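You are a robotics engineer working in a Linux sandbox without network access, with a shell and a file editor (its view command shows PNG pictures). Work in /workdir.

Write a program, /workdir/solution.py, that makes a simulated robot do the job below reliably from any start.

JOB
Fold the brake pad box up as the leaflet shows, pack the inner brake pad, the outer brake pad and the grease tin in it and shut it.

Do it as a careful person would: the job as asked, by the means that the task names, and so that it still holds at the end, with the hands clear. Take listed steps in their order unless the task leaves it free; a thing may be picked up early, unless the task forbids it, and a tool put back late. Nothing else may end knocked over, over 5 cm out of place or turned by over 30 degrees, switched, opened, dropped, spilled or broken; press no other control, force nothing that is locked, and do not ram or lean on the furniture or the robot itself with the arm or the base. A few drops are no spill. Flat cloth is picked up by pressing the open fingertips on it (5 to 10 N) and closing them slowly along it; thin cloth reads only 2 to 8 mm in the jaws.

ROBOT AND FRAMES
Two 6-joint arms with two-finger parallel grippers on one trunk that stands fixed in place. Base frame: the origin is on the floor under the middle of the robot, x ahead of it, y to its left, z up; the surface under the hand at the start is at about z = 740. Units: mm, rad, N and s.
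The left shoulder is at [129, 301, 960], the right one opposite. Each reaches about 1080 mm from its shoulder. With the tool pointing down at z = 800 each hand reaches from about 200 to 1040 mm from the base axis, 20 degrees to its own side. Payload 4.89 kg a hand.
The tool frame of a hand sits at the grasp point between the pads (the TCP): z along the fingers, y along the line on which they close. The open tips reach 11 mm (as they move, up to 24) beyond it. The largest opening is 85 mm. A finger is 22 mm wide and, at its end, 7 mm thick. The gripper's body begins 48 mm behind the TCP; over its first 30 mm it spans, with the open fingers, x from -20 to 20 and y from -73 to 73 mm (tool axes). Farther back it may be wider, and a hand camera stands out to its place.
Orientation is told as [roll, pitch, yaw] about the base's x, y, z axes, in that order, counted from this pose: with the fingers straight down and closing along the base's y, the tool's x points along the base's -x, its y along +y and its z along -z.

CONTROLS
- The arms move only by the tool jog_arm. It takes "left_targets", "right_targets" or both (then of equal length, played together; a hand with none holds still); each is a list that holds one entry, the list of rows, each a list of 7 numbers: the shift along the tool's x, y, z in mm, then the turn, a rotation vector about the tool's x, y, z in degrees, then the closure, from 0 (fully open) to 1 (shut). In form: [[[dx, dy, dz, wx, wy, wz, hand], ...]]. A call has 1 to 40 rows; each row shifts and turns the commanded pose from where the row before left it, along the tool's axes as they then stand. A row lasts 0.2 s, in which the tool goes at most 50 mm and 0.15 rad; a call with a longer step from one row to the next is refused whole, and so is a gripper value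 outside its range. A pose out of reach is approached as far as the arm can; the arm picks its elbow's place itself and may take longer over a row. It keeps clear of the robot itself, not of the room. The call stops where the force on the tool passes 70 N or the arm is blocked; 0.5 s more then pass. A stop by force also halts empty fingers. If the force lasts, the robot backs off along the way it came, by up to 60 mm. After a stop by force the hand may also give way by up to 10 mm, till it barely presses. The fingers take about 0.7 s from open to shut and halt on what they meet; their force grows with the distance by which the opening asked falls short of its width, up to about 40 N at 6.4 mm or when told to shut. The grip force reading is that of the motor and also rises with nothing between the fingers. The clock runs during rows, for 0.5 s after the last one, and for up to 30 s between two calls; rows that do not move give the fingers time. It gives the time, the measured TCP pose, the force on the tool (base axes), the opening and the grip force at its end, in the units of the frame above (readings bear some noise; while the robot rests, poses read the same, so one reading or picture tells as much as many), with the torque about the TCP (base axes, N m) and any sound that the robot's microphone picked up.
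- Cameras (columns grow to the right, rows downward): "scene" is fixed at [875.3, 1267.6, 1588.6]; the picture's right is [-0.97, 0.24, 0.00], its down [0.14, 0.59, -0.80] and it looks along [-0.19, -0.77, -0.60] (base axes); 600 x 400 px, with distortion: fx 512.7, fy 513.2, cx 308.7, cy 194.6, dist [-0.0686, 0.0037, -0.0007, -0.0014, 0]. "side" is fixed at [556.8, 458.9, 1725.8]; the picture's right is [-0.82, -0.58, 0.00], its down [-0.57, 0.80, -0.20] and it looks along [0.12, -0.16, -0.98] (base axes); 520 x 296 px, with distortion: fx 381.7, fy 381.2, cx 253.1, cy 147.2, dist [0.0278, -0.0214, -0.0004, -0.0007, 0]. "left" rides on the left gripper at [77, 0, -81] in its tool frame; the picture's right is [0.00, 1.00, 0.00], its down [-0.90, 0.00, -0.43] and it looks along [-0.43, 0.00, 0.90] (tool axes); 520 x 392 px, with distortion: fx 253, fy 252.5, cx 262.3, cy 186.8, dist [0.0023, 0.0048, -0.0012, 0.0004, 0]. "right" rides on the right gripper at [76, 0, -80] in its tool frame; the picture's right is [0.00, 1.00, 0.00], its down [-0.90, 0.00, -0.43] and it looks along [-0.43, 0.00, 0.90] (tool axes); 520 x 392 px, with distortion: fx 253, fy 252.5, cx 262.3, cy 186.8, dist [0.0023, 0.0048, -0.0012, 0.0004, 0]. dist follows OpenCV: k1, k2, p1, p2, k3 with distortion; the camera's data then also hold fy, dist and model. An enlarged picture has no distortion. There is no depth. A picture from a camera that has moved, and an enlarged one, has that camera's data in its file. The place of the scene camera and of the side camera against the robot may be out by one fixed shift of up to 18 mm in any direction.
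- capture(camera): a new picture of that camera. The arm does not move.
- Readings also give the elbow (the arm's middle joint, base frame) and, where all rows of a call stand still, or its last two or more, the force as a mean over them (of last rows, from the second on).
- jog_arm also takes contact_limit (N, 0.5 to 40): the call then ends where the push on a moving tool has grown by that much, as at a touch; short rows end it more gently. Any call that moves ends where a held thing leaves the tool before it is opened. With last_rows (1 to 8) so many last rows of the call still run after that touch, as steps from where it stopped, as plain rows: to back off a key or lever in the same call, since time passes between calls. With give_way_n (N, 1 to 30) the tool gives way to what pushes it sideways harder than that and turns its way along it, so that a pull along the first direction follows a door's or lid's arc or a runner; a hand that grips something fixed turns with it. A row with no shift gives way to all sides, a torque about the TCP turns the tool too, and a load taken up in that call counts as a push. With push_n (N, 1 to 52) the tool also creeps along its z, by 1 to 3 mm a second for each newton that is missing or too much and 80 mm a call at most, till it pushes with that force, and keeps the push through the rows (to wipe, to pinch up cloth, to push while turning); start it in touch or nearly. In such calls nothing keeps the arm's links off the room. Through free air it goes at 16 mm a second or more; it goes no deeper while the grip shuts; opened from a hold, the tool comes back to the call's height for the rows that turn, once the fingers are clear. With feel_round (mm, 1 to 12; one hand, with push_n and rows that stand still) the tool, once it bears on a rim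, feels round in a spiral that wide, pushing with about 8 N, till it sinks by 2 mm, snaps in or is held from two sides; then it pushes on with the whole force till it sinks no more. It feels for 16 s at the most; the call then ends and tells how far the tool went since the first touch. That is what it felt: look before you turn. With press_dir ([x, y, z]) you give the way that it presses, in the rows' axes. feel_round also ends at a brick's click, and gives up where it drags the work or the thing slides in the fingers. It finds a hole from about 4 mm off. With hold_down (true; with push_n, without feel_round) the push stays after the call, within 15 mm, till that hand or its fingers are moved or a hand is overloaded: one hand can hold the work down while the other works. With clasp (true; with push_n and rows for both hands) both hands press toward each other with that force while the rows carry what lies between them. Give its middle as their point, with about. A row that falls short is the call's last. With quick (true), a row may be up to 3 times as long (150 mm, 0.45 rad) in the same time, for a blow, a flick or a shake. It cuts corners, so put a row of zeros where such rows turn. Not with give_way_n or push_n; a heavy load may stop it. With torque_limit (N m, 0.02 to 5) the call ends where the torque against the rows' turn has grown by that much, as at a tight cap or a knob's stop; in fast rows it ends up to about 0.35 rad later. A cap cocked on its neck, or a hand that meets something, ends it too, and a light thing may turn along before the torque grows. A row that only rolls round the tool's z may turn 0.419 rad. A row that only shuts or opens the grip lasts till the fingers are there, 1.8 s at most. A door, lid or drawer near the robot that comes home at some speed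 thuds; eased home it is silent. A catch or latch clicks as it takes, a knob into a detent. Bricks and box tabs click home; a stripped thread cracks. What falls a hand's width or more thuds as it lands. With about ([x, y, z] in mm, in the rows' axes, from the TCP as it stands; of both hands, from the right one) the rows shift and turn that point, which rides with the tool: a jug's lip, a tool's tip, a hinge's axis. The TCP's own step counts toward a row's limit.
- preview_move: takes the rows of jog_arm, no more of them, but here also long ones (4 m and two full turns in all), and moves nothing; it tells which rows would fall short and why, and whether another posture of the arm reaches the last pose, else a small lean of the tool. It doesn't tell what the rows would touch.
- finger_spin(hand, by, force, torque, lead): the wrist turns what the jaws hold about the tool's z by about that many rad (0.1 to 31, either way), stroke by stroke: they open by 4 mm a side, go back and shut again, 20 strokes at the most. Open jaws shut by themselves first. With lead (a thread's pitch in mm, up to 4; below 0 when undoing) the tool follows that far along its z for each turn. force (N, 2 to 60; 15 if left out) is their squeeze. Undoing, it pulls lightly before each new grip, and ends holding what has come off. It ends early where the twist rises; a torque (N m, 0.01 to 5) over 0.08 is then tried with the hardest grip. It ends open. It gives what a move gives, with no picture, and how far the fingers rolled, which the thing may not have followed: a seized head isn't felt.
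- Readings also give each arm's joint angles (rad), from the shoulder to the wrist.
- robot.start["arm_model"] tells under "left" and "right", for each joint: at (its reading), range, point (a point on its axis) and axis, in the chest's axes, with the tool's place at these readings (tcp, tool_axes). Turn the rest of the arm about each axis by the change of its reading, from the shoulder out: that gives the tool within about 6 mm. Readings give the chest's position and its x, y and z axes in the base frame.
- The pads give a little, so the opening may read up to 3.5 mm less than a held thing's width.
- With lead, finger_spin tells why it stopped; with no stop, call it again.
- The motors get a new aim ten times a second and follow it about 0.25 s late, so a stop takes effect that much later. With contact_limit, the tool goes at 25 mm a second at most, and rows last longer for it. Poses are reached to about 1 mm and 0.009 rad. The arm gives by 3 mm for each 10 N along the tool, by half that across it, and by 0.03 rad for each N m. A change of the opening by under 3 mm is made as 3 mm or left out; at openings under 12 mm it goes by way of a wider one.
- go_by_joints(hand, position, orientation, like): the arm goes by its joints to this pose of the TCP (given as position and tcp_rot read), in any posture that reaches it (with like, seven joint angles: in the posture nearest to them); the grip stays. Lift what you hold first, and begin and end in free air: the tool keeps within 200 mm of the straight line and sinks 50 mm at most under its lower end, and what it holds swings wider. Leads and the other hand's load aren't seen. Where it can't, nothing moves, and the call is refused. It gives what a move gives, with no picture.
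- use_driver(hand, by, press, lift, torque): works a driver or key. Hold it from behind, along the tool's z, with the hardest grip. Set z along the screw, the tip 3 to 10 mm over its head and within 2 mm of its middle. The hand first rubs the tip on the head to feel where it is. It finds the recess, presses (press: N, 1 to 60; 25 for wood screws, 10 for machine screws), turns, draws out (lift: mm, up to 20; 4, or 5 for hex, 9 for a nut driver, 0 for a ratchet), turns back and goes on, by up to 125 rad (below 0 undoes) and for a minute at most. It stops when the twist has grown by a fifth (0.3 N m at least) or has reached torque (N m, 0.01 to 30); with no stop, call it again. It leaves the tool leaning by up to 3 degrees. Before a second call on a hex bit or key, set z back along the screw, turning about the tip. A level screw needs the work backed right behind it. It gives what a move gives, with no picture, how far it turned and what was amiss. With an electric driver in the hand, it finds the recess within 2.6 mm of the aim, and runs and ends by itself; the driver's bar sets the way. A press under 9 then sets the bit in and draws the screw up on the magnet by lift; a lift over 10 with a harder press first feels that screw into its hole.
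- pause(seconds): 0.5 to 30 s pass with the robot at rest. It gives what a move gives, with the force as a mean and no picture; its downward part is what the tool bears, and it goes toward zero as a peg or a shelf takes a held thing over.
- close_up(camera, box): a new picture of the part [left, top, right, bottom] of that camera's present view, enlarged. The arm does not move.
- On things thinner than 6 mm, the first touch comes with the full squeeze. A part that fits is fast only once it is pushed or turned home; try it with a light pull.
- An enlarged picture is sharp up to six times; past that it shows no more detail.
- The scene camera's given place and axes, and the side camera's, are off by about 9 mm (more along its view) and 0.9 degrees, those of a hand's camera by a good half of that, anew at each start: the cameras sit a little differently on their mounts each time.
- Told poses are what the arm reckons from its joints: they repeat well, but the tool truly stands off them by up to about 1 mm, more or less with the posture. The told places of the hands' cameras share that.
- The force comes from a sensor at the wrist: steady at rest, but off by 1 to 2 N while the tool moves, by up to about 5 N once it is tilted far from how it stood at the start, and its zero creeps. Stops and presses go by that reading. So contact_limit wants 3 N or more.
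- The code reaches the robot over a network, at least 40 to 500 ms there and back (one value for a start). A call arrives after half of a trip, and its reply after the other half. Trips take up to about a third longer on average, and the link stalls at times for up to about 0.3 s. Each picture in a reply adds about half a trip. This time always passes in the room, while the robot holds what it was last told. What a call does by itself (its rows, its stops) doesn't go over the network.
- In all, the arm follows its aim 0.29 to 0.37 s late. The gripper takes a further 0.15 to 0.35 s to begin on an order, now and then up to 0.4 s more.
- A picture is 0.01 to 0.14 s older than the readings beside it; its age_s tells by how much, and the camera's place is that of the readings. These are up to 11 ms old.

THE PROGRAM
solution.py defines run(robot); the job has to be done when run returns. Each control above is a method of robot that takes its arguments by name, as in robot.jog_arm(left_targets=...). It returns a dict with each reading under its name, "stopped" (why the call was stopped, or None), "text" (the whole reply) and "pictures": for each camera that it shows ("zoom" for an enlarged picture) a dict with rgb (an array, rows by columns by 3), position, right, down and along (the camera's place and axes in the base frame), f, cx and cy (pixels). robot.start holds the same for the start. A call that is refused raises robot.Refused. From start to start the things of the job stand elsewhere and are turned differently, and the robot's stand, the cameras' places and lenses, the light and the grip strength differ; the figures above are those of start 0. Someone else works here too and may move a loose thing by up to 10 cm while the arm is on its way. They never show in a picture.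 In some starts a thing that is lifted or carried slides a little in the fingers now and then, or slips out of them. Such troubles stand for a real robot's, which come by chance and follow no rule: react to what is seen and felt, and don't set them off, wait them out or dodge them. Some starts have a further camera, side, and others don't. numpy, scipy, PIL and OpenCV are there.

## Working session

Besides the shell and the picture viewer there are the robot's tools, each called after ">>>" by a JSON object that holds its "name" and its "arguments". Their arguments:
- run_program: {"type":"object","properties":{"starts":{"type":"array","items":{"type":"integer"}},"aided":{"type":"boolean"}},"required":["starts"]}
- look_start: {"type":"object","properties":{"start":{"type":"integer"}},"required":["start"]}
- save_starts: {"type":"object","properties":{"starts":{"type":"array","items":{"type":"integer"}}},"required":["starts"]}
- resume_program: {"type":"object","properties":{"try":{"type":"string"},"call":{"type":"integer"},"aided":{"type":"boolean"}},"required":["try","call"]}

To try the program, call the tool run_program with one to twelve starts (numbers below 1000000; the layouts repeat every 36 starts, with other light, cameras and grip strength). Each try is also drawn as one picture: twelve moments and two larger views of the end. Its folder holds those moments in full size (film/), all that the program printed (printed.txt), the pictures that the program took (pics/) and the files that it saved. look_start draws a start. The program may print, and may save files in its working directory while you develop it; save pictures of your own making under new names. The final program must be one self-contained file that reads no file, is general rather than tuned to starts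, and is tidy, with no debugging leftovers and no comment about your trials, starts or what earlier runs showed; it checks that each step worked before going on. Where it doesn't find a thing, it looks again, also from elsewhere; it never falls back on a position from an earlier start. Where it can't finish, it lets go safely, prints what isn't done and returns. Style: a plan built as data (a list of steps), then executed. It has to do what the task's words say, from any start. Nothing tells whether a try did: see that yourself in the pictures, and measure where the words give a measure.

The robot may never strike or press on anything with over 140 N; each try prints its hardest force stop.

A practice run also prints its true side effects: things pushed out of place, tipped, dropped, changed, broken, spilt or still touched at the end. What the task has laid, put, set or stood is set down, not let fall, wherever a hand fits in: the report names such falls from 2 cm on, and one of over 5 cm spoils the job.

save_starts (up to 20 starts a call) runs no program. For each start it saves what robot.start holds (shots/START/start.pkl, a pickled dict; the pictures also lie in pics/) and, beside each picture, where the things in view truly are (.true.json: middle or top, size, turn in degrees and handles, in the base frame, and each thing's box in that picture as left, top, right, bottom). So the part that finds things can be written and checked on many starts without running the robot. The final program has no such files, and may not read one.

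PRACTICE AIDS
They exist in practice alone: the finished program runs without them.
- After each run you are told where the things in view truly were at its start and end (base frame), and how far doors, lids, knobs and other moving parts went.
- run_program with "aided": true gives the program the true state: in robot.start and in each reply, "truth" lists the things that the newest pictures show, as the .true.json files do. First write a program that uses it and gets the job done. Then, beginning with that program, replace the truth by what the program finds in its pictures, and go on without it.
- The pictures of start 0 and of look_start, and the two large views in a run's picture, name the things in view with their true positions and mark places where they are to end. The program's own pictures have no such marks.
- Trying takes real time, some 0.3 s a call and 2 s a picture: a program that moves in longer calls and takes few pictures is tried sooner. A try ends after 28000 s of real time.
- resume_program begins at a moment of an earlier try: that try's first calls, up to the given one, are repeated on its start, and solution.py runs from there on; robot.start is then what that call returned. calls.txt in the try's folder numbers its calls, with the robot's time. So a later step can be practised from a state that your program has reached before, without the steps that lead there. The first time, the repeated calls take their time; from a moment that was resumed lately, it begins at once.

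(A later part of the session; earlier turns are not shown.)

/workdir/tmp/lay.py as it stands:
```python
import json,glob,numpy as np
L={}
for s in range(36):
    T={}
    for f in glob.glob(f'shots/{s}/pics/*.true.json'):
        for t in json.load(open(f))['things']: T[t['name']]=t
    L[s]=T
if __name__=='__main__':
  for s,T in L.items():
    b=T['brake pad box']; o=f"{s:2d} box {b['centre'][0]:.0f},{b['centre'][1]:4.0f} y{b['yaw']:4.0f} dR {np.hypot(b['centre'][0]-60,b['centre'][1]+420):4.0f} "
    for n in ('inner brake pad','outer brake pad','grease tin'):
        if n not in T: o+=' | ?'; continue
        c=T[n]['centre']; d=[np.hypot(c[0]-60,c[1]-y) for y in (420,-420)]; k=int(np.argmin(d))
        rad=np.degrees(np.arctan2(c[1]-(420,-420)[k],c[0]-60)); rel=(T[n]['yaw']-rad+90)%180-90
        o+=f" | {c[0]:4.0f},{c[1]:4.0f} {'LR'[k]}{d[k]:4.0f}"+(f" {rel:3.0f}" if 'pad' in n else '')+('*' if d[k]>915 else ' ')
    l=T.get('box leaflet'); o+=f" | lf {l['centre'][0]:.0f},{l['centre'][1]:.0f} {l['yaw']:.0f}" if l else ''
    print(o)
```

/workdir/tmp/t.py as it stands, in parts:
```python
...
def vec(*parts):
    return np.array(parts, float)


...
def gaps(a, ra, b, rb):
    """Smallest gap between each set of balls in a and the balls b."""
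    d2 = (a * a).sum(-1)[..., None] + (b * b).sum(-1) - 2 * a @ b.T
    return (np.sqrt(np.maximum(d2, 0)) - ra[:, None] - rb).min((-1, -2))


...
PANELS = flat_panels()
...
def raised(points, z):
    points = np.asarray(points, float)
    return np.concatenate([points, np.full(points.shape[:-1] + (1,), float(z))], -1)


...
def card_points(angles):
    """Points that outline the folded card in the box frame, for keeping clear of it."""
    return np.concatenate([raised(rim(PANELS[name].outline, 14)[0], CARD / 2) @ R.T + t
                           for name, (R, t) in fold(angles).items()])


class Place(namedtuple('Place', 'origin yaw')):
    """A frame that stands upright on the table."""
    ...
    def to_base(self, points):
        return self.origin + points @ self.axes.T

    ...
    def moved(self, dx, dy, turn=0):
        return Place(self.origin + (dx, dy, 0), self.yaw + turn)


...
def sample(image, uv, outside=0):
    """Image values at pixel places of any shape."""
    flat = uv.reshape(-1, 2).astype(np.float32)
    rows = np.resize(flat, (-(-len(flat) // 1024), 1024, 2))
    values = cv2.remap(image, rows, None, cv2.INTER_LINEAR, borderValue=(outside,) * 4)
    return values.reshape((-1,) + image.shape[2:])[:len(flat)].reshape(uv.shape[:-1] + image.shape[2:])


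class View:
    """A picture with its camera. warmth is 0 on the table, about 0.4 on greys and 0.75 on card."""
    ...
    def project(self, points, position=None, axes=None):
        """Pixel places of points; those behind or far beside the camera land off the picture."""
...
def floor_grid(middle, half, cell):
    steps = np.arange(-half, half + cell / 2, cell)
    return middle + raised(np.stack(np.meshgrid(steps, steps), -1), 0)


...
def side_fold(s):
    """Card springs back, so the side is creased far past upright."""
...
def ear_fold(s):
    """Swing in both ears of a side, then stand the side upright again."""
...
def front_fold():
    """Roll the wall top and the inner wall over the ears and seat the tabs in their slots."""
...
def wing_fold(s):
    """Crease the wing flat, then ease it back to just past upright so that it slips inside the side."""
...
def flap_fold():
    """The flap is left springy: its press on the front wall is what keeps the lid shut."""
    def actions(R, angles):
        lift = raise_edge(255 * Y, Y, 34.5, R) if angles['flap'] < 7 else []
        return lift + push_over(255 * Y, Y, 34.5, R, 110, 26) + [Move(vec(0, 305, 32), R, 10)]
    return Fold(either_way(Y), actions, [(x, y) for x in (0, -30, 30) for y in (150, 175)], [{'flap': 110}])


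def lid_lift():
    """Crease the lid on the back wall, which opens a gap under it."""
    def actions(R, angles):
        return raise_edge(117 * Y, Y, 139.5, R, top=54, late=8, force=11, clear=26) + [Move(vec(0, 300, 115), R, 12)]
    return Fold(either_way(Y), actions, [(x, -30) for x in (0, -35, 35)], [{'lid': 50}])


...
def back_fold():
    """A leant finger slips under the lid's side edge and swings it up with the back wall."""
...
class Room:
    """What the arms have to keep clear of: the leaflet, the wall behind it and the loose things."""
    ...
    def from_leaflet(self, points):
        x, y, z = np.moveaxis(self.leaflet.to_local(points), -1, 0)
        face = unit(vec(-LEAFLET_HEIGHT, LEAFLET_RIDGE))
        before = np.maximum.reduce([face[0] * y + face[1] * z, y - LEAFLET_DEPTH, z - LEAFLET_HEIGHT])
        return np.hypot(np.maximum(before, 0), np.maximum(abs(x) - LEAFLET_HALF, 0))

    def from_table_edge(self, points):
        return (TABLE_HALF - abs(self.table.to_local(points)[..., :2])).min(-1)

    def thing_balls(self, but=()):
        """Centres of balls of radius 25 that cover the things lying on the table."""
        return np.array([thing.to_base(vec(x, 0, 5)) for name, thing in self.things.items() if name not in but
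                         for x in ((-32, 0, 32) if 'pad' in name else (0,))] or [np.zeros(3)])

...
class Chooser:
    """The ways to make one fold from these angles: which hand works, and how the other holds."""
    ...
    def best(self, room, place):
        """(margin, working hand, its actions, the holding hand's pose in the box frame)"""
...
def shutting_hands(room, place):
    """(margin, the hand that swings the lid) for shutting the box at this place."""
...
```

```bash
cd /workdir; python tmp/lay.py; ls shots/23/pics; cat shots/23/pics/*scene.true.json | head -c 2500; cat src/[a-c]_*.py tmp/v1.py > tmp/t.py; python tmp/t.py | head -40
```

```text
 0 box 580, 357 y 125 dR  935  |  867, 470 L 809  34  |  796, 250 L 755 -60  |  669, 193 L 650 
 1 box 713, 437 y 129 dR 1077  |  930, 314 L 876  65  |  779, 231 L 743  50  |  715, 106 L 726 
 2 box 721, 379 y 106 dR 1037  | 1062, 389 L1002 -41* |  833, 136 L 824  14  |  697,  88 L 718 
 3 box 717,  27 y -20 dR  795  | 1055, 321 L1000  88* |  957,  83 L 958  46* |  804,-213 R 772 
 4 box 597, 137 y  -7 dR  774  |  951, 353 L 894  55  |  870, 158 L 851 -64  |  806,  88 L 817 
 5 box 679,-114 y  95 dR  691  | 1067,-221 R1026 -27* |  831,-358 R 773  52  |  668,-373 R 610  | lf 727,-534 180
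 6 box 650, -99 y -81 dR  672  |  996,-307 R 943  24* |  835,-263 R 791  68  |  492,-323 R 443  | lf 727,-484 180
 7 box 718, 286 y 132 dR  965  | 1065, 336 L1009 -10* |  941, 270 L 894 -20  |  790,  78 L 806 
 8 box 616, 322 y 137 dR  927  |  919, 344 L 862 -58  |  790, 199 L 763  46  |  640,  67 L 679 
 9 box 744, -22 y  86 dR  791  |  900,-346 R 843  75  |  756,-250 R 716  55  |  460,-225 R 445  | lf 617,-447 175
10 box 724, -54 y  91 dR  758  |  916,-284 R 867 -11  |  705,-301 R 656 -53  |  577,-296 R 532 
11 box 678, 478 y 100 dR 1090  |  901, 338 L 845 -62  |  825, 247 L 784 -85  |  593, 237 L 564 
12 box 743, -85 y -94 dR  761  | 1016,-345 R 959  25* |  616,-292 R 571  33  |  763,-298 R 714  | lf 727,-484 180
13 box 845,-110 y  54 dR  844  |  810,-348 R 753 -11  |  605,-348 R 550 -36  |  471,-256 R 443  | lf 702,-527 -179
14 box 735, 261 y 114 dR  959  | 1042, 326 L 986 -81* |  716,  15 L 771  75  |  658, -99 R 679 
15 box 668, 269 y 145 dR  919  |  912, 292 L 862 -42  | 1003, 392 L 943  25* |  679, -12 R 741 
16 box 695, 360 y -56 dR 1006  |  991, 360 L 933 -74* |  868, 212 L 834 -48  |  602, 103 L 628  | lf 927,31 -135
17 box 715, 361 y 144 dR 1019  | 1007, 308 L 954  12* |  778,  76 L 796  88  |  641,  -9 R 712 
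18 box 682, 307 y 142 dR  957  |  919, 407 L 859  80  |  864, 205 L 832 -24  |  803, 113 L 804 
19 box 687, 287 y 150 dR  945  | 1021, 310 L 967  30* |  902, 201 L 870  86  |  815, 119 L 813  | lf 880,-50 -134
20 box 605, 320 y -78 dR  919  |  931, 350 L 874 -63  |  726, 108 L 735  -6  |  649,  58 L 691 
21 box 781, 398 y -20 dR 1090  | 1004, 342 L 947  -8* |  782, 158 L 768   1  |  591,  -3 R 675  | lf 891,6 -135
22 box 742,-148 y 107 dR  734  |  949,-303 R 897  83  |  660,-350 R 604 -60  |  517,-377 R 459  | lf 766,-532 180
23 box 624,-117 y  91 dR  640  | 1053,-308 R 999  58* |  889,-267 R 843 -16  |  752,-313 R 700  | lf 718,-519 -178
24 box 704, 319 y 108 dR  980  | 1034, 340 L 977 -66* |  815, 114 L 815 -83  |  659,  -2 R 730  | lf 962,-5 -135
25 box 754, 424 y -28 dR 1093  |  984, 352 L 926   0* |  600,  75 L 641 -21  |  654, 136 L 658 
26 box 746, 282 y  99 dR  982  | 1027, 551 L 976 -57* |  829, 107 L 830  50  |  680,  33 L 731 
27 box 755, -44 y  86 dR  790  |  983,-278 R 934 -24* |  766,-277 R 720  -7  |  515,-255 R 484  | lf 811,-445 177
28 box 753, -58 y 107 dR  782  |  926,-255 R 882  -3  |  763,-292 R 715 -51  |  541,-298 R 496  | lf 830,-468 -178
29 box 645, 236 y 124 dR  879  | 1085, 313 L1031  76* |  947, 267 L 900 -73  |  838, 120 L 834 
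30 box 705, 416 y 119 dR 1056  |  809, 259 L 766  51  |  940, 405 L 880  42  |  734, 132 L 733 
31 box 713,-162 y  93 dR  702  |  959,-322 R 904 -37  |  774,-347 R 718 -43  |  534,-348 R 479  | lf 727,-534 180
32 box 798, 515 y 113 dR 1191  |  981, 362 L 923 -23* |  881, 279 L 833 -60  |  692, 257 L 653 
33 box 690, 229 y 125 dR  904  | 1073, 364 L1015 -78* |  893, 172 L 869 -89  |  773,  57 L 800 
34 box 720, 325 y 162 dR  995  |  944, 258 L 899 -60  |  880, 174 L 856 -15  |  693, -26 R 746 
35 box 614, 292 y -52 dR  902  | 1013, 371 L 954  73* |  565,   5 L 654 -14  |  712, 121 L 717  | lf 893,50 -134
000_left.json
000_left.png
000_left.true.json
000_right.json
000_right.png
000_right.true.json
000_scene.json
000_scene.png
000_scene.true.json
000_side.json
000_side.png
000_side.true.json
{"time_s": 0.0, "things": [{"name": "brake pad box", "centre": [624.0, -117.0, 741.0], "size": [183.0, 148.0, 3.0], "yaw": 91.0, "tilt": 0, "foot_top_z": [740.0, 743.0], "box": [313, 182, 428, 265]}, {"name": "inner brake pad", "centre": [1053.0, -308.0, 749.0], "size": [108.0, 45.0, 18.0], "yaw": -116.0, "tilt": 0, "foot_top_z": [740.0, 758.0], "box": [128, 300, 165, 353]}, {"name": "brake pad box inside", "top": [622.0, -117.0, 743.0], "size": [156.0, 111.0], "yaw": 91.0}, {"name": "outer brake pad", "centre": [889.0, -267.0, 749.0], "size": [108.0, 45.0, 18.0], "yaw": -6.0, "tilt": 0, "foot_top_z": [740.0, 758.0], "box": [201, 252, 250, 295]}, {"name": "grease tin", "centre": [752.0, -313.0, 749.0], "size": [46.0, 46.0, 18.0], "yaw": -32.0, "tilt": 0, "foot_top_z": [740.0, 758.0], "box": [243, 205, 266, 227]}, {"name": "box leaflet", "centre": [718.0, -519.0, 873.0], "size": [420.0, 193.0, 265.0], "yaw": -178.0, "tilt": 0, "foot_top_z": [740.0, 1005.0], "box": [61, 23, 283, 251]}, {"name":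 "brake pad box right back ear", "centre": [527.0, -6.0, 741.0], "handles": [[509.0, -10.0, 741.0]], "moves": "turns", "axis": [-0.02, 1.0, 0.0], "pivot": [552.0, -4.0, 741.0], "now": 0.0, "shut_open": [90.0, 0.0], "box": [429, 202, 452, 225]}, {"name": "brake pad box right side", "centre": [622.0, -4.0, 741.0], "moves": "turns", "axis": [1.0, 0.02, 0.0], "pivot": [623.0, -26.0, 741.0], "now": 0.0, "shut_open": [90.0, 0.0], "box": [395, 217, 447, 274]}, {"name": "brake pad box right lid wing", "centre": [433.0, -17.0, 741.0], "handles": [[424.0, -6.0, 741.0]], "moves": "turns", "axis": [1.0, 0.02, 0.0], "pivot": [436.0, -33.0, 741.0], "now": 0.0, "shut_open": [90.0, 0.0], "box": [436, 167, 472, 202]}, {"name": "brake pad box back wall", "centre": [528.0, -119.0, 741.0], "moves": "turns", "axis": [-0.02, 1.0, 0.0], "pivot": [550.0, -118.0, 741.0], "now": -0.0, "shut_open": [90.0, 0.0], "box": [351, 171, 437, 215]}, {"name": "brake pad box right front ear", "centre": [720.0, -3.0, 741.0], "handles": [[741.0, -6.0, 741.0]], "moves": "turns", "axis": [0.02, -1.0, 0.0], "pivot": [693.0, -2.0, 741.0], "now": -0.0, "shut_open": [90.0, 0.0], "box": [382, 264, 415, 292]}, {"name": "brake pad box lid", "centre": [438.0, -120.0, 741.0], "moves": "turns", "axis": [-0.02, 1.0, 0.0], "pivot": [507.0, -119.0, 741.0], "now": 0.0, "shut_open": [90.0, 0.0], "box": [362, 139, 461, 202]}, {"name": "brake pad box front wall", "centre": [720.0, -116.0, 741.0], "moves": "turns", "axis": [0.00 blank 0.81 err [-8.  7.] -1.0 table [780. 308.] [ -18. -141.] 45 leaf 0.26 0.4
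1 blank 0.90 err [11. -9.] -1.0 table [756. 196.] [ -44. -123.] 45 leaf 0.21 0.4
2 blank 0.88 err [19. -7.] -2.0 table [836. 196.] [  -2. -142.] 44 leaf 0.28 0.4
3 blank 0.90 err [15.  9.] 0.0 table [908.  76.] [  16. -148.] 46 leaf 0.25 0.4
4 blank 0.94 err [  7. -37.] -1.0 table [788. 124.] [   9. -165.] 45 leaf 0.23 0.4
5 blank 0.89 err [ -3. -26.] 1.0 table [ 732. -324.] [  -9. -135.] 0 leaf 0.20 [-1.  4.] 0 0.4
6 blank 0.91 err [18. -1.] 1.0 table [ 740. -244.] [ -8. 152.] 178 leaf 0.29 [-3. -7.] -2 0.4
7 blank 0.91 err [-2. 14.] 0.0 table [788. 180.] [  11. -128.] 45 leaf 0.18 0.4
8 blank 0.75 err [-28. -14.] -1.0 table [724. 252.] [   9. -148.] 45 leaf 0.23 0.4
9 blank 0.91 err [-28.  10.] 2.0 table [ 684. -236.] [ -72. -104.] 0 leaf 0.22 [16.  1.] 1 0.4
10 blank 0.92 err [  0. -22.] 1.0 table [ 724. -260.] [   8. -164.] 0 leaf 0.25 0.4
11 blank 0.91 err [6. 6.] 0.0 table [764. 276.] [   4. -149.] 46 leaf 0.25 0.4
12 blank 0.93 err [-27. -23.] 2.0 table [ 700. -260.] [   4. -150.] 0 leaf 0.23 [3. 1.] -0 0.4
13 blank 0.92 err [-1. 18.] -2.0 table [ 724. -276.] [  -9. -129.] 0 leaf 0.24 [17.  8.] 0 0.4
14 blank 0.94 err [ 5. 15.] 2.0 table [820. 140.] [  86. -128.] 48 leaf 0.15 0.4
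15 blank 0.93 err [-16.  15.] -1.0 table [772. 236.] [  14. -139.] 45 leaf 0.25 0.4
16 blank 0.92 err [21. 28.] 0.0 table [788. 236.] [ -11. -140.] 46 leaf 0.13 [1. 3.] -1 0.4
17 blank 0.95 err [-15.   3.] 0.0 table [764. 164.] [  13. -152.] 45 leaf 0.23 0.4
18 blank 0.93 err [26. -7.] -2.0 table [780. 188.] [   1. -153.] 45 leaf 0.26 0.4
19 blank 0.93 err [13. 13.] -2.0 table [804. 180.] [ -89. -128.] 44 leaf 0.26 [ 0. -8.] -4 0.4
20 blank 0.92 err [7. 4.] -2.0 table [748. 196.] [  11. -151.] 45 leaf 0.23 0.4
21 blank 0.90 err [-9. 14.] 0.0 table [740. 220.] [ -40. -144.] 45 leaf 0.26 [0. 2.] 0 0.4
22 blank 0.90 err [46.  0.] 1.0 table [ 764. -300.] [  48. -149.] 0 leaf 0.28 [ -4. -13.] -2 0.4
23 blank 0.93 err [-20.  -7.] 1.0 table [ 708. -284.] [  -4. -139.] 2 leaf 0.25 [13.  7.] 0 0.4
24 blank 0.93 err [12. -3.] 0.0 table [796. 148.] [  20. -153.] 45 leaf 0.25 [12. -8.] -1 0.4
25 blank 0.95 err [-14. -12.] 0.0 table [788. 148.] [  63. -108.] 45 leaf 0.25 0.4
26 blank 0.90 err [-22.  10.] 1.0 table [828. 244.] [  11. -146.] 46 leaf 0.23 0.4
27 blank 0.92 err [-7. -8.] 2.0 table [ 716. -260.] [103. -98.] 0 leaf 0.24 [11. -1.] 0 0.4
28 blank 0.88 err [ 3. 14.] -3.0 table [ 732. -212.] [  93. -149.] 0 leaf 0.22 [-6. -3.] -1 0.4
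29 blank 0.89 err [15.  0.] 0.0 table [812. 172.] [ -23. -133.] 45 leaf 0.13 0.4
30 blank 0.93 err [-21. -12.] 1.0 table [724. 260.] [   5. -158.] 42 leaf 0.23 0.4
31 blank 0.90 err [ 3. -2.] -1.0 table [ 764. -292.] [ -42. -156.] 0 leaf 0.22 [-4. -8.] 2 0.4
32 blank 0.93 err [6. 1.] -1.0 table [796. 236.] [ -35. -123.] 45 leaf 0.27 0.4
33 blank 0.91 err [50. -1.] -1.0 table [996. 436.] [-232.  223.] 134 leaf 0.21 0.4
34 blank 0.92 err [4. 7.] -2.0 table [788. 172.] [   6. -157.] 46 leaf 0.26 0.4
35 blank 0.93 err [-2. 16.] 0.0 table [764. 228.] [ -34. -108.] 45 leaf 0.21 [-7. -7.] -1 0.4
```

View /workdir/start0/pics/000_scene.png

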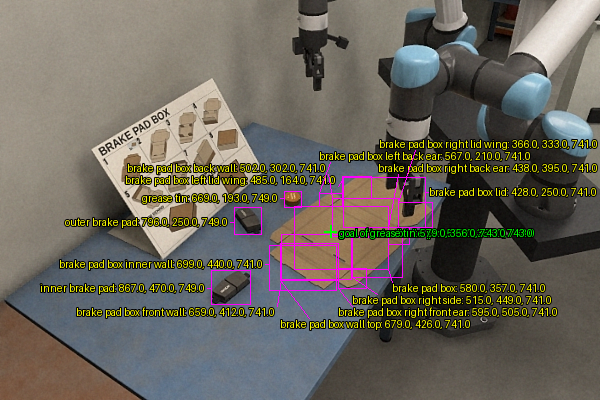

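```bash
cd /workdir; cat > tmp/p2.py <<'EOF'
import pickle,sys,time,collections
sys.path.insert(0,'tmp'); from lay import L
S=pickle.load(open('tmp/scene.pkl','rb'))
SEQ=[('sideL',side_fold(-1),{'left side':95,'left front ear':-44,'left back ear':-44}),('sideR',side_fold(1),{'right side':95,'right front ear':-44,'right back ear':-44}),
('earL',ear_fold(-1),{'left side':92,'left front ear':87,'left back ear':87}),('earR',ear_fold(1),{'right side':92,'right front ear':87,'right back ear':87}),
('front',front_fold(),{'front wall':90,'wall top':90,'inner wall':90}),('wingL',wing_fold(-1),{'left wing':95}),('wingR',wing_fold(1),{'right wing':95}),('flap',flap_fold(),{'flap':57}),('lid',lid_lift(),{'lid':24}),('back',back_fold(),{})]
ang={n:0 for n in PANELS}; CH=[]
for n,f,after in SEQ:
    CH.append(Chooser(f,ang)); ang={**ang,**after}
def setup(s):
    b,tb,half,lf=S[s]; t=L[s]['brake pad box']; d=vec(*t['centre'][:2],740)-b[0]
    if s==33: b,tb,half,lf=S[34]; d=vec(-4,-7,0)
    ty=round(tb[1]/45)*45
    room=Room(Place(tb[0]+d,ty),Place(lf[0]+d,lf[1]))
    for n in ('inner brake pad','outer brake pad','grease tin'): room.things[n]=Place(vec(*L[s][n]['centre'][:2],740),L[s][n]['yaw'])
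    return room,Place(vec(*t['centre'][:2],740),t['yaw'])
FLAT=card_points({})
def free(room,p):
    P=p.to_base(FLAT); tb=room.thing_balls()
    return room.from_table_edge(P).min(), min(gaps(P,np.zeros(len(P)),tb,np.full(len(tb),25.)), room.from_leaflet(P).min())
def ev(room,p,stop=-1e9):
    m=[shutting_hands(room,p)[0]]
    for i in (4,2,3,9,0,1,5,6,7,8):
        if min(m)<stop: break
        m.append(CH[i].best(room,p)[0])
    return min(m),['shut','front','earL','earR','back','sideL','sideR','wingL','wingR','flap','lid'][np.argmin(m)]
for s in range(int(sys.argv[1]),36,2):
    room,p=setup(s); t0=time.time(); res=[]; e0,f0=free(room,p); best=-50
    cand=[(dx,dy) for dx in range(-450,151,25) for dy in range(-450,301,25)]
    cand.sort(key=lambda d:np.hypot(*d))
    for dx,dy in cand:
        q=p.moved(dx,dy); e,f=free(room,q)
        if e<20 or f<min(f0,15)-1: continue
        if min(free(room,p.moved(dx*k,dy*k))[1] for k in (.2,.4,.6,.8))<min(f0,10)-1: continue
        m,w=ev(room,q,best)
        if m>best: best=m; res.append((round(m),w,dx,dy,round(e),round(f)))
        if m>=20: break
    print(s,p.origin[:2],p.yaw,round(e0),round(f0),res[-2:],round(time.time()-t0,1),flush=True)
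EOF
cat src/[a-e]_*.py tmp/p2.py > tmp/t.py; export OMP_NUM_THREADS=1; (python tmp/t.py 0 > tmp/o0.txt & python tmp/t.py 1 > tmp/o1.txt; wait); sort -n tmp/o0.txt tmp/o1.txt
```

```text
0 [580. 357.] 125.0 6 26 [(-38, 'earL', 50, 25, 24, 14)] 0.2
1 [713. 437.] 129.0 21 44 [(-2, 'earL', -175, -175, 21, 26), (25, 'wingR', -200, -200, 21, 43)] 0.5
2 [721. 379.] 106.0 -57 93 [] 0.1
3 [717.  27.] -20.0 50 30 [(19, 'earR', -25, 0, 32, 54), (25, 'front', -25, -25, 50, 44)] 0.3
4 [597. 137.] -7.0 2 54 [(13, 'sideR', 25, -25, 37, 26), (25, 'front', 0, -50, 37, 48)] 0.2
5 [ 679. -114.] 95.0 27 84 [(4, 'shut', -50, 0, 27, 102), (25, 'shut', -75, 0, 27, 104)] 0.4
6 [650. -99.] -81.0 52 14 [(-21, 'lid', -75, 25, 27, 52), (22, 'shut', -100, 0, 52, 43)] 0.5
7 [718. 286.] 132.0 79 0 [(-4, 'earL', -75, -125, 65, 1), (25, 'front', -125, -100, 47, 53)] 1.2
8 [616. 322.] 137.0 80 42 [(-8, 'earL', 0, 0, 80, 42), (-8, 'earL', -25, 0, 62, 60)] 0.8
9 [744. -22.] 86.0 -11 37 [] 0.1
10 [724. -54.] 91.0 32 65 [(19, 'shut', -125, -25, 49, 44), (21, 'shut', -125, -50, 49, 20)] 1.0
11 [678. 478.] 100.0 -82 42 [] 0.1
12 [743. -85.] -94.0 61 34 [(14, 'lid', -150, 0, 61, 21), (20, 'shut', -175, 0, 61, 22)] 0.6
13 [ 845. -110.] 54.0 -65 48 [] 0.1
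14 [735. 261.] 114.0 4 50 [(-41, 'earL', 0, -25, 22, 26), (-36, 'earL', 25, 0, 22, 42)] 0.3
15 [668. 269.] 145.0 86 24 [(10, 'earL', -75, -50, 30, 56), (10, 'earL', -50, -75, 30, 23)] 1.0
16 [695. 360.] -56.0 45 4 [] 0.3
17 [715. 361.] 144.0 19 68 [(10, 'earL', -125, -150, 37, 28), (25, 'front', -150, -175, 35, 22)] 0.6
18 [682. 307.] 142.0 78 15 [(19, 'earL', -100, -125, 39, 59), (25, 'front', -125, -125, 21, 79)] 1.4
19 [687. 287.] 150.0 40 38 [(12, 'earL', -75, -75, 40, 63), (23, 'earL', -125, -100, 21, 94)] 1.2
20 [605. 320.] -78.0 -5 5 [] 0.1
21 [781. 398.] -20.0 17 34 [] 0.1
22 [ 742. -148.] 107.0 44 -3 [(-9, 'shut', -100, 0, 44, 9), (19, 'sideL', -125, 0, 44, 17)] 0.5
23 [ 624. -117.] 91.0 56 45 [(16, 'shut', 0, 0, 56, 45), (21, 'shut', -25, 0, 45, 54)] 0.2
24 [704. 319.] 108.0 -35 43 [] 0.1
25 [754. 424.] -28.0 -51 48 [] 0.1
26 [746. 282.] 99.0 12 18 [] 0.1
27 [755. -44.] 86.0 5 68 [(16, 'shut', -150, -25, 30, 34), (17, 'shut', -175, -25, 29, 31)] 0.8
28 [753. -58.] 107.0 28 38 [(-25, 'shut', -50, 0, 28, 36), (25, 'front', -75, 0, 28, 43)] 0.2
29 [645. 236.] 124.0 37 47 [(7, 'earL', -25, -50, 53, 32), (25, 'front', -50, -50, 36, 54)] 0.5
30 [705. 416.] 119.0 42 21 [(-43, 'earL', -100, -75, 25, 20), (-43, 'earL', -150, -125, 25, 38)] 0.4
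31 [ 713. -162.] 93.0 86 9 [(12, 'shut', -75, 50, 36, 64), (22, 'shut', -100, 50, 25, 68)] 0.7
32 [798. 515.] 113.0 -38 31 [] 0.1
33 [690. 229.] 125.0 81 16 [(-19, 'earL', 0, 0, 81, 16), (25, 'front', -75, -50, 59, 31)] 0.4
34 [720. 325.] 162.0 28 11 [(4, 'earL', -25, -25, 28, 13), (5, 'earL', -50, -50, 28, 15)] 0.3
35 [614. 292.] -52.0 44 36 [(-6, 'earR', -50, -50, 44, 14), (11, 'wingR', -75, -50, 27, 19)] 0.6
```

```bash
cd /workdir; cat > tmp/v2.py <<'EOF'
import pickle,sys,time
sys.path.insert(0,'tmp'); from lay import L
S=pickle.load(open('tmp/scene.pkl','rb'))
ims=[]
for s in map(int,sys.argv[1:]):
    st=pickle.load(open(f'shots/{s}/start.pkl','rb'))
    v=View(st['pictures']['scene'],[])
    c=vec(750,130,740); g=floor_grid(c,700,3.5)
    im=np.ascontiguousarray(sample(v.rgb,v.project(g)).astype('u1')[:,:,::-1])
    b,tb,half,lf=S[s]; tb=Place(*tb); b=Place(*b)
    px=lambda P: ((P[:,:2]-c[:2]+700)/3.5).round().astype('i4')
    cv2.polylines(im,[px(tb.to_base(raised(half*np.array([(-1,-1),(1,-1),(1,1),(-1,1)]),0)))],True,(0,255,0),1)
    for p in PANELS.values(): cv2.polylines(im,[px(b.to_base(raised(p.outline,0)))],True,(0,0,255),1)
    for y in (420,-420): cv2.circle(im,tuple(int(k) for k in px(np.array([[60,y,0]]))[0]),int(920/3.5),(255,255,0),1)
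    im=np.ascontiguousarray(im[::-1]); cv2.putText(im,str(s),(5,20),0,.6,(0,255,255),2); ims.append(im)
cv2.imwrite('tmp/a.png',np.vstack([np.hstack(ims[i*4:i*4+4]) for i in range(len(ims)//4)]))
EOF
cat src/[a-c]_*.py tmp/v2.py > tmp/t.py; python tmp/t.py 2 11 13 24 25 9 32 21 0 14 16 20
```

```text
(no output)
```

View /workdir/tmp/a.png

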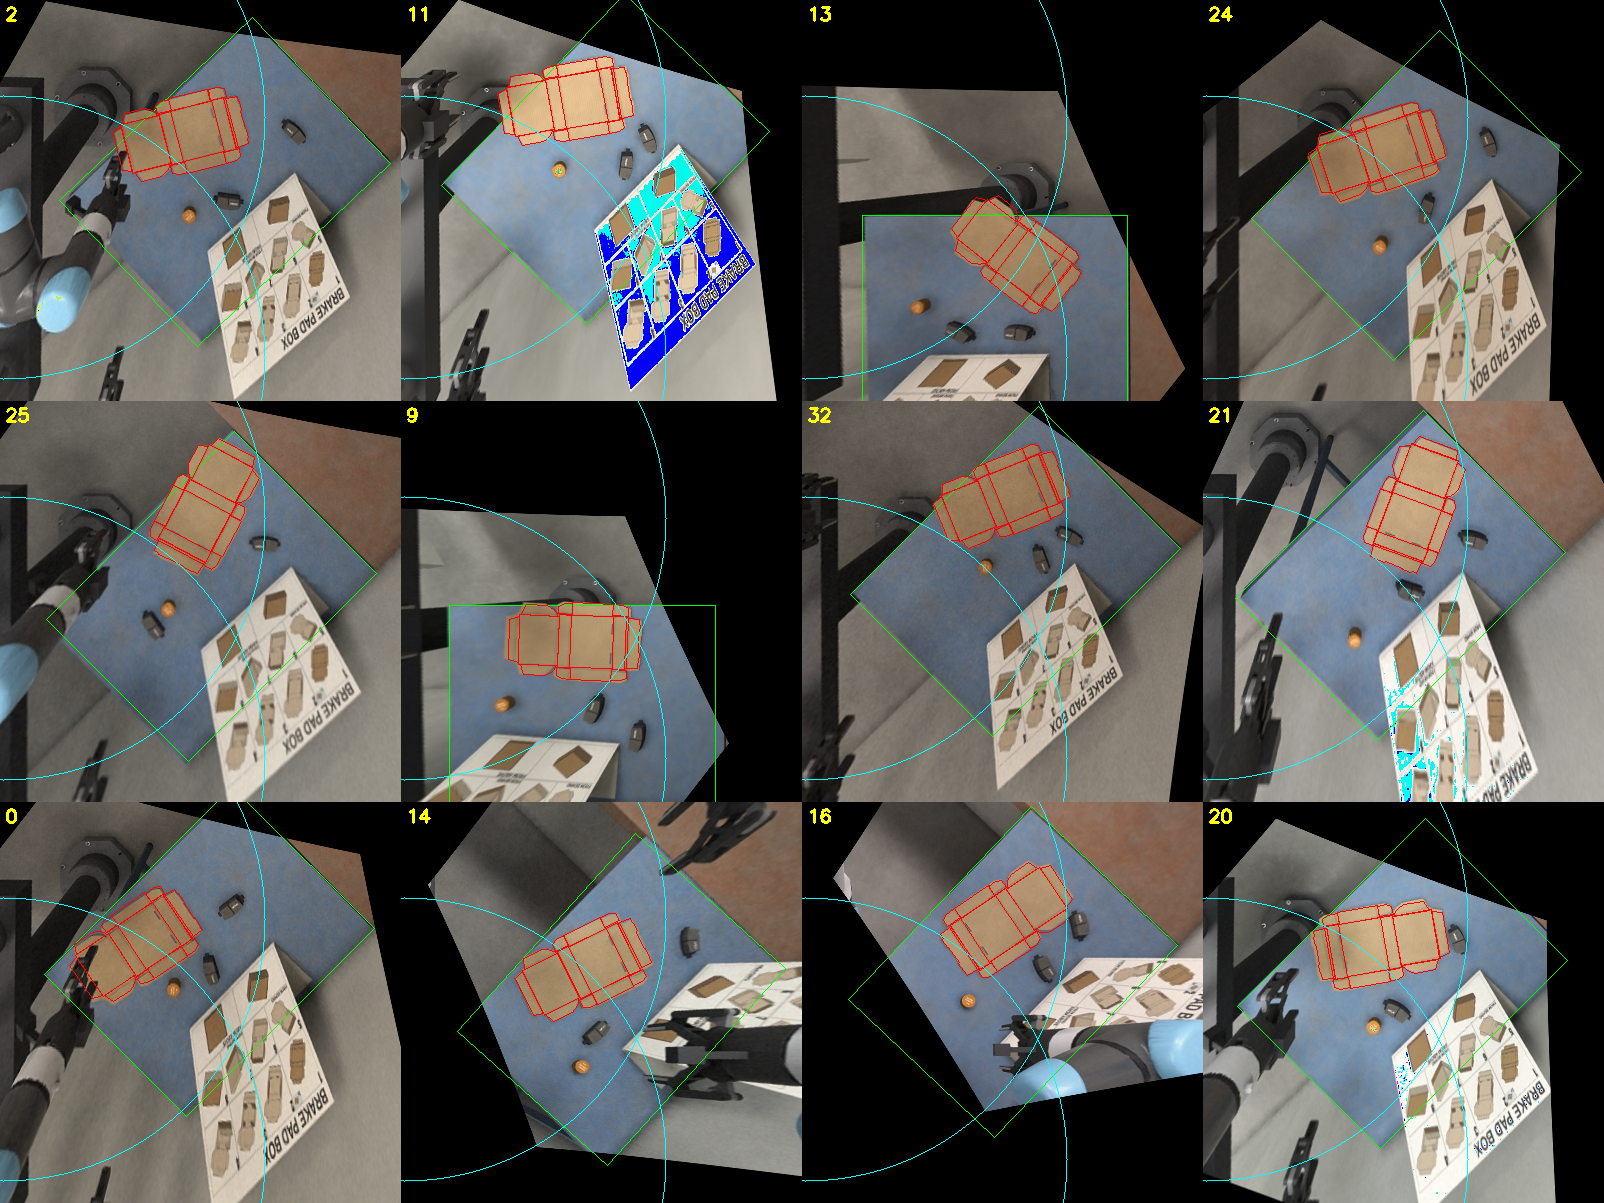

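```bash
cd /workdir; python - <<'EOF'
s=open('tmp/p2.py').read()
i=s.index('for s in range(int')
open('tmp/p3.py','w').write(s[:i]+'''
for s in range(int(sys.argv[1]),36,2):
    room,p=setup(s); t0=time.time(); res=[]; best=-50; things=room.things; room.things={}
    cand=[(dx,dy) for dx in range(-450,151,20) for dy in range(-550,301,20)]
    cand.sort(key=lambda d:np.hypot(*d))
    for dx,dy in cand:
        q=p.moved(dx,dy); e,f=free(room,q)
        if e<25 or f<30: continue
        m,w=ev(room,q,best)
        if m>best: best=m; res.append((round(m),w,dx,dy,round(e),round(f))); Q=q
        if m>=20: break
    P=np.concatenate([Place(p.origin+(Q.origin-p.origin)*k,p.yaw).to_base(FLAT) for k in np.linspace(0,1,12)]); hit=[]
    for n,t in things.items():
        room.things={n:t}; tb=room.thing_balls(); hit.append((round(gaps(P,np.zeros(len(P)),tb,np.full(len(tb),25.))),round(free(room,Q)[1])))
    print(s,p.origin[:2],p.yaw,res[-1:],hit,round(time.time()-t0,1),flush=True)
''')
EOF
cat src/[a-e]_*.py tmp/p3.py > tmp/t.py; export OMP_NUM_THREADS=1; (python tmp/t.py 0 > tmp/o0.txt & python tmp/t.py 1 > tmp/o1.txt; wait); sort -n tmp/o0.txt tmp/o1.txt
```

```text
0 [580. 357.] 125.0 [(-22, 'earL', 130, -70, 104, 35)] [(10, 10), (-21, -13), (-20, -11)] 1.4
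1 [713. 437.] 129.0 [(22, 'earL', -170, -190, 35, 138)] [(67, 138), (9, 15), (59, 59)] 2.3
2 [721. 379.] 106.0 [(16, 'shut', -70, -230, 25, 42)] [(122, 42), (-21, -17), (-21, -5)] 1.3
3 [717.  27.] -20.0 [(25, 'front', -30, -10, 36, 102)] [(140, 102), (30, 58), (58, 60)] 0.3
4 [597. 137.] -7.0 [(25, 'front', 10, -30, 30, 62)] [(151, 62), (91, 62), (40, 40)] 0.1
5 [ 679. -114.] 95.0 [(25, 'front', -70, -10, 37, 152)] [(166, 152), (84, 118), (94, 94)] 0.4
6 [650. -99.] -81.0 [(24, 'flap', -110, -10, 62, 125)] [(134, 125), (14, 42), (45, 47)] 0.9
7 [718. 286.] 132.0 [(25, 'earR', -130, -110, 37, 117)] [(118, 117), (0, 117), (44, 51)] 2.4
8 [616. 322.] 137.0 [(0, 'earL', 30, -110, 60, 43)] [(87, 43), (-21, -21), (-20, -20)] 2.3
9 [744. -22.] 86.0 [(18, 'shut', -150, -90, 54, 90)] [(138, 90), (-14, 1), (-15, -15)] 1.2
10 [724. -54.] 91.0 [(20, 'shut', -110, -50, 64, 140)] [(87, 122), (17, 17), (32, 32)] 1.0
11 [678. 478.] 100.0 [(15, 'shut', -90, -250, 31, 61)] [(31, 61), (5, 35), (-19, 43)] 0.9
12 [743. -85.] -94.0 [(20, 'shut', -150, -10, 71, 137)] [(109, 137), (12, 12), (44, 44)] 1.6
13 [ 845. -110.] 54.0 [(25, 'front', -250, -90, 25, 49)] [(-5, 44), (-21, -19), (-18, -18)] 0.8
14 [735. 261.] 114.0 [(20, 'earL', -70, -110, 33, 73)] [(108, 73), (-21, -21), (70, 70)] 0.8
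15 [668. 269.] 145.0 [(11, 'earL', -30, -90, 33, 63)] [(31, 63), (123, 63), (1, 1)] 2.2
16 [695. 360.] -56.0 [(20, 'wingR', -150, -170, 59, 110)] [(4, 110), (0, 24), (-21, -12)] 3.0
17 [715. 361.] 144.0 [(25, 'front', -150, -170, 33, 159)] [(86, 159), (63, 76), (23, 26)] 3.1
18 [682. 307.] 142.0 [(25, 'earL', -130, -110, 29, 133)] [(42, 133), (15, 90), (57, 92)] 2.9
19 [687. 287.] 150.0 [(12, 'earL', -70, -70, 40, 90)] [(113, 90), (64, 90), (38, 61)] 1.9
20 [605. 320.] -78.0 [(20, 'shut', -70, -150, 52, 50)] [(5, 50), (-21, -21), (-19, -19)] 1.0
21 [781. 398.] -20.0 [(21, 'earR', -210, -230, 47, 72)] [(38, 72), (-21, 10), (-15, -15)] 1.5
22 [ 742. -148.] 107.0 [(25, 'front', -110, 10, 34, 132)] [(43, 132), (-3, 22), (25, 48)] 0.7
23 [ 624. -117.] 91.0 [(20, 'shut', -10, 10, 46, 159)] [(264, 159), (73, 87), (45, 57)] 0.2
24 [704. 319.] 108.0 [(20, 'shut', -90, -210, 28, 68)] [(128, 68), (-19, -11), (-21, -10)] 1.9
25 [754. 424.] -28.0 [(25, 'flap', -150, -290, 48, 75)] [(48, 75), (-20, -17), (-20, 23)] 1.2
26 [746. 282.] 99.0 [(14, 'shut', -70, -90, 26, 61)] [(184, 61), (-21, -13), (-2, -2)] 0.6
27 [755. -44.] 86.0 [(19, 'shut', -170, -90, 34, 62)] [(101, 62), (5, 13), (-20, -15)] 1.3
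28 [753. -58.] 107.0 [(25, 'front', -90, -10, 38, 140)] [(75, 108), (41, 57), (29, 38)] 0.3
29 [645. 236.] 124.0 [(25, 'front', -50, -50, 36, 125)] [(226, 125), (98, 125), (45, 54)] 0.8
30 [705. 416.] 119.0 [(13, 'earL', -130, -170, 31, 94)] [(-16, 6), (21, 94), (20, 20)] 1.9
31 [ 713. -162.] 93.0 [(13, 'shut', -90, 50, 35, 182)] [(62, 162), (9, 66), (30, 74)] 0.9
32 [798. 515.] 113.0 [(16, 'shut', -190, -290, 33, 72)] [(10, 72), (-18, 72), (-21, -8)] 0.9
33 [690. 229.] 125.0 [(21, 'earL', -90, -30, 39, 146)] [(197, 146), (16, 92), (29, 56)] 1.4
34 [720. 325.] 162.0 [(15, 'earL', -90, -210, 34, 56)] [(55, 56), (10, 41), (-20, -18)] 2.4
35 [614. 292.] -52.0 [(21, 'wingR', -30, -90, 87, 73)] [(106, 73), (-14, -14), (-16, -16)] 1.4
```

```bash
cd /workdir; python - <<'EOF'
import pickle,numpy as np,json,cv2,glob
rows=[]
for s in range(36):
    st=pickle.load(open(f'shots/{s}/start.pkl','rb'))
    print(s,np.round(st['left_position']),np.round(st['left_tcp_rot'],1),np.round(st['right_position']),np.round(st['right_tcp_rot'],1),np.round(st['pictures']['scene']['position']),list(st['pictures']))
    for h in ('left','right'):
        for t in json.load(open(f'shots/{s}/pics/000_{h}.true.json'))['things']:
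            if t['name'] in('inner brake pad','outer brake pad','grease tin'):
                b=t['box']
                if b[0]>5 and b[1]>5 and b[2]<515 and b[3]<387: rows.append((np.linalg.norm(np.array(t['centre'])-st['pictures'][h]['position']),s,h,t['name'],b))
rows.sort(); ims=[]
for d,s,h,n,b in rows[:24]:
    im=cv2.imread(f'shots/{s}/pics/000_{h}.png'); c=((b[0]+b[2])/2,(b[1]+b[3])/2)
    im=cv2.resize(cv2.getRectSubPix(im,(100,100),c),(260,260),interpolation=cv2.INTER_CUBIC); cv2.putText(im,f'{s} {n[:5]} {d:.0f}',(3,15),0,.5,(0,255,255),1); ims.append(im)
cv2.imwrite('tmp/a.png',np.vstack([np.hstack(ims[i*6:i*6+6]) for i in range(4)]))
print(st['pictures']['left'].keys())
EOF
```

```text
0 [516. 530. 978.] [0. 0. 0.] [561. -13. 992.] [ 0. -0. -0.] [ 875. 1268. 1589.] ['scene', 'right', 'left', 'side']
1 [490. 422. 979.] [0. 0. 0.] [ 559.  -36. 1070.] [0. 0. 0.] [ 697.  798. 1582.] ['scene', 'right', 'left', 'side']
2 [550. 441. 993.] [0. 0. 0.] [ 556.  -67. 1018.] [0. 0. 0.] [ 877. 1122. 1803.] ['scene', 'right', 'left', 'side']Traceback (most recent call last):
  File "<stdin>", line 9, in <module>
KeyError: 'box'
```

View /workdir/tmp/a.png

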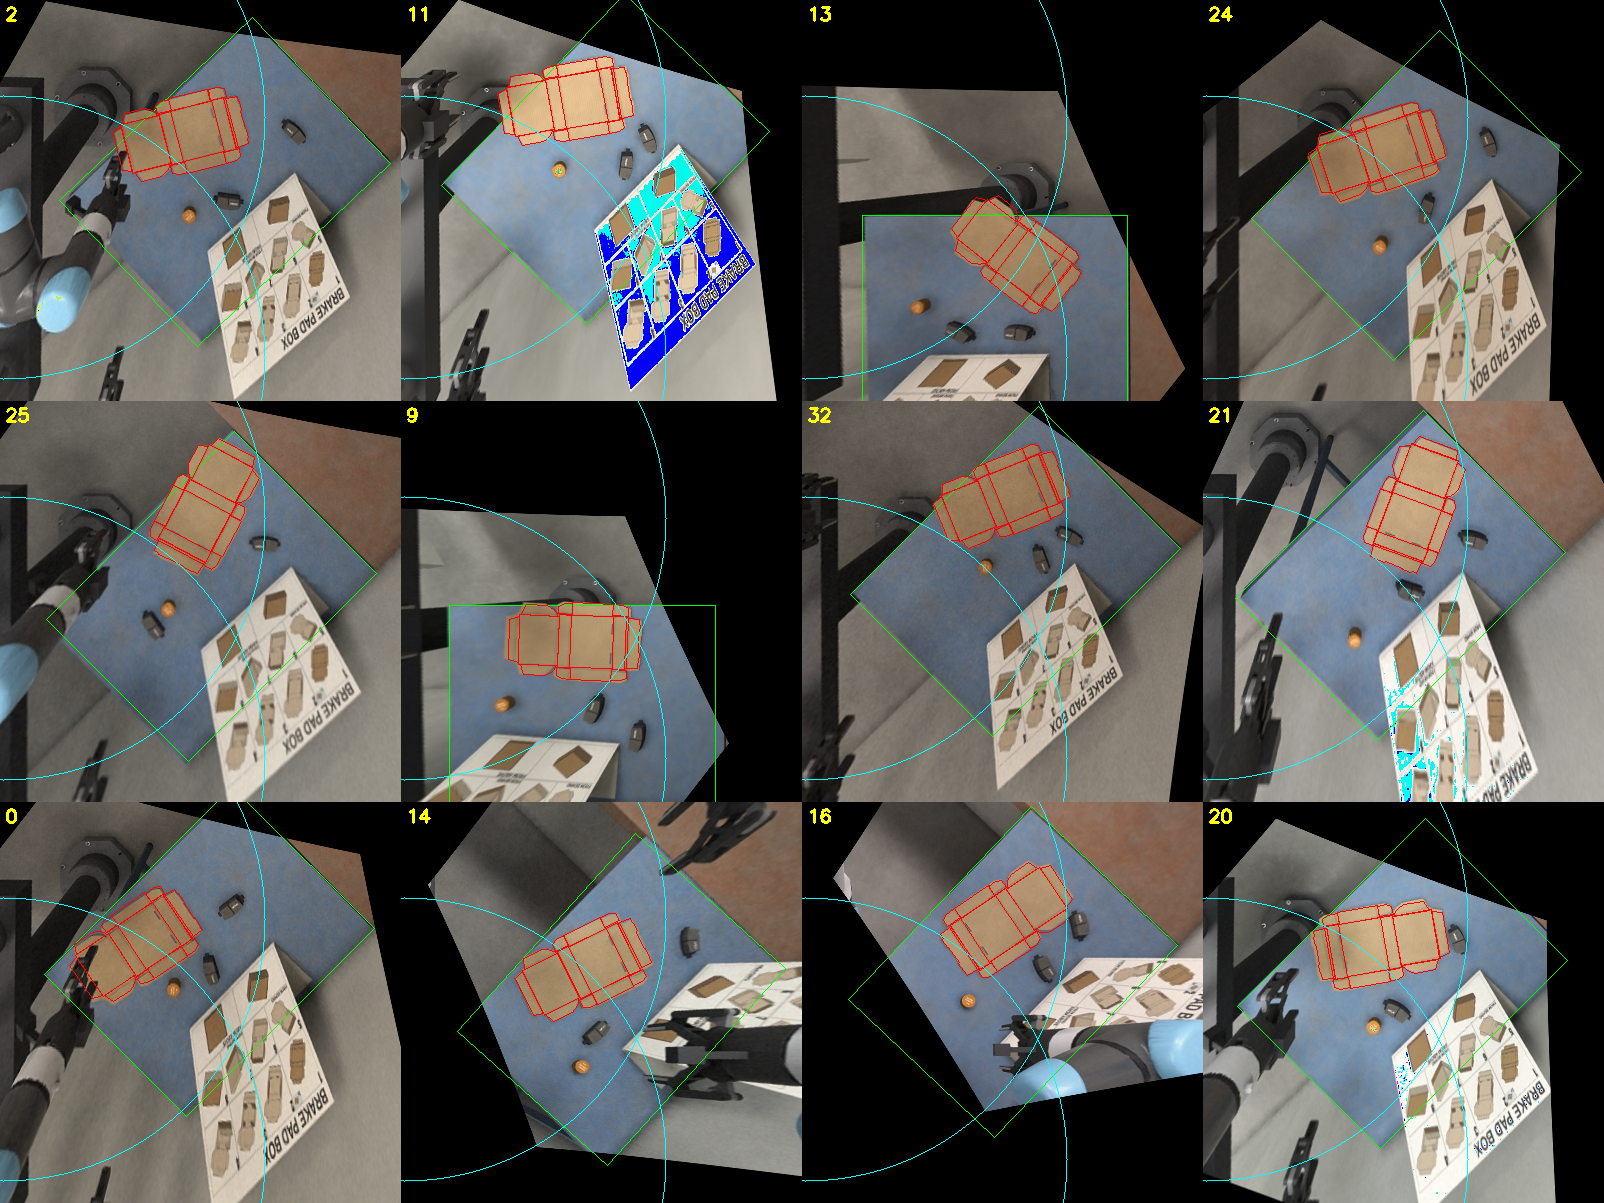

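```bash
cd /workdir; python - <<'EOF'
import pickle,numpy as np,json,cv2,glob
rows=[];P=[]
for s in range(36):
    st=pickle.load(open(f'shots/{s}/start.pkl','rb'))
    P.append(st['left_position']+st['right_position']+list(st['pictures']['scene']['position'])+[np.abs(st['left_tcp_rot']+st['right_tcp_rot']).max()])
    for h in ('left','right'):
        for t in json.load(open(f'shots/{s}/pics/000_{h}.true.json'))['things']:
            if t['name'] in('inner brake pad','outer brake pad','grease tin') and 'box' in t:
                b=t['box']
                if b[0]>5 and b[1]>5 and b[2]<515 and b[3]<387: rows.append((np.linalg.norm(np.array(t['centre'])-st['pictures'][h]['position']),s,h,t['name'],b))
P=np.array(P); print(P.min(0).round(1),P.max(0).round(1))
rows.sort(); ims=[]
for d,s,h,n,b in rows[:18]:
    im=cv2.imread(f'shots/{s}/pics/000_{h}.png'); c=((b[0]+b[2])/2,(b[1]+b[3])/2)
    im=cv2.resize(cv2.getRectSubPix(im,(100,100),c),(230,230),interpolation=cv2.INTER_CUBIC); cv2.putText(im,f'{s} {n[:5]} {d:.0f}',(3,15),0,.5,(0,255,255),1); ims.append(im)
ims+=[ims[0]*0]*18
cv2.imwrite('tmp/a.png',np.vstack([np.hstack(ims[i*6:i*6+6]) for i in range(3)]))
print(st['pictures']['left'].keys(),len(rows))
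EOF
```

```text
[ 429.5  -23.7  973.5  431.3 -506.1  976.5 -372.4  -36.8 1315.6    0. ] [ 646.6  626.  1082.6  675.8   53.5 1081.6 1668.  1455.8 1943.3    0. ]
dict_keys(['position', 'right', 'down', 'along', 'f', 'cx', 'cy', 'fy', 'dist', 'model', 'age_s', 'rgb']) 162
```

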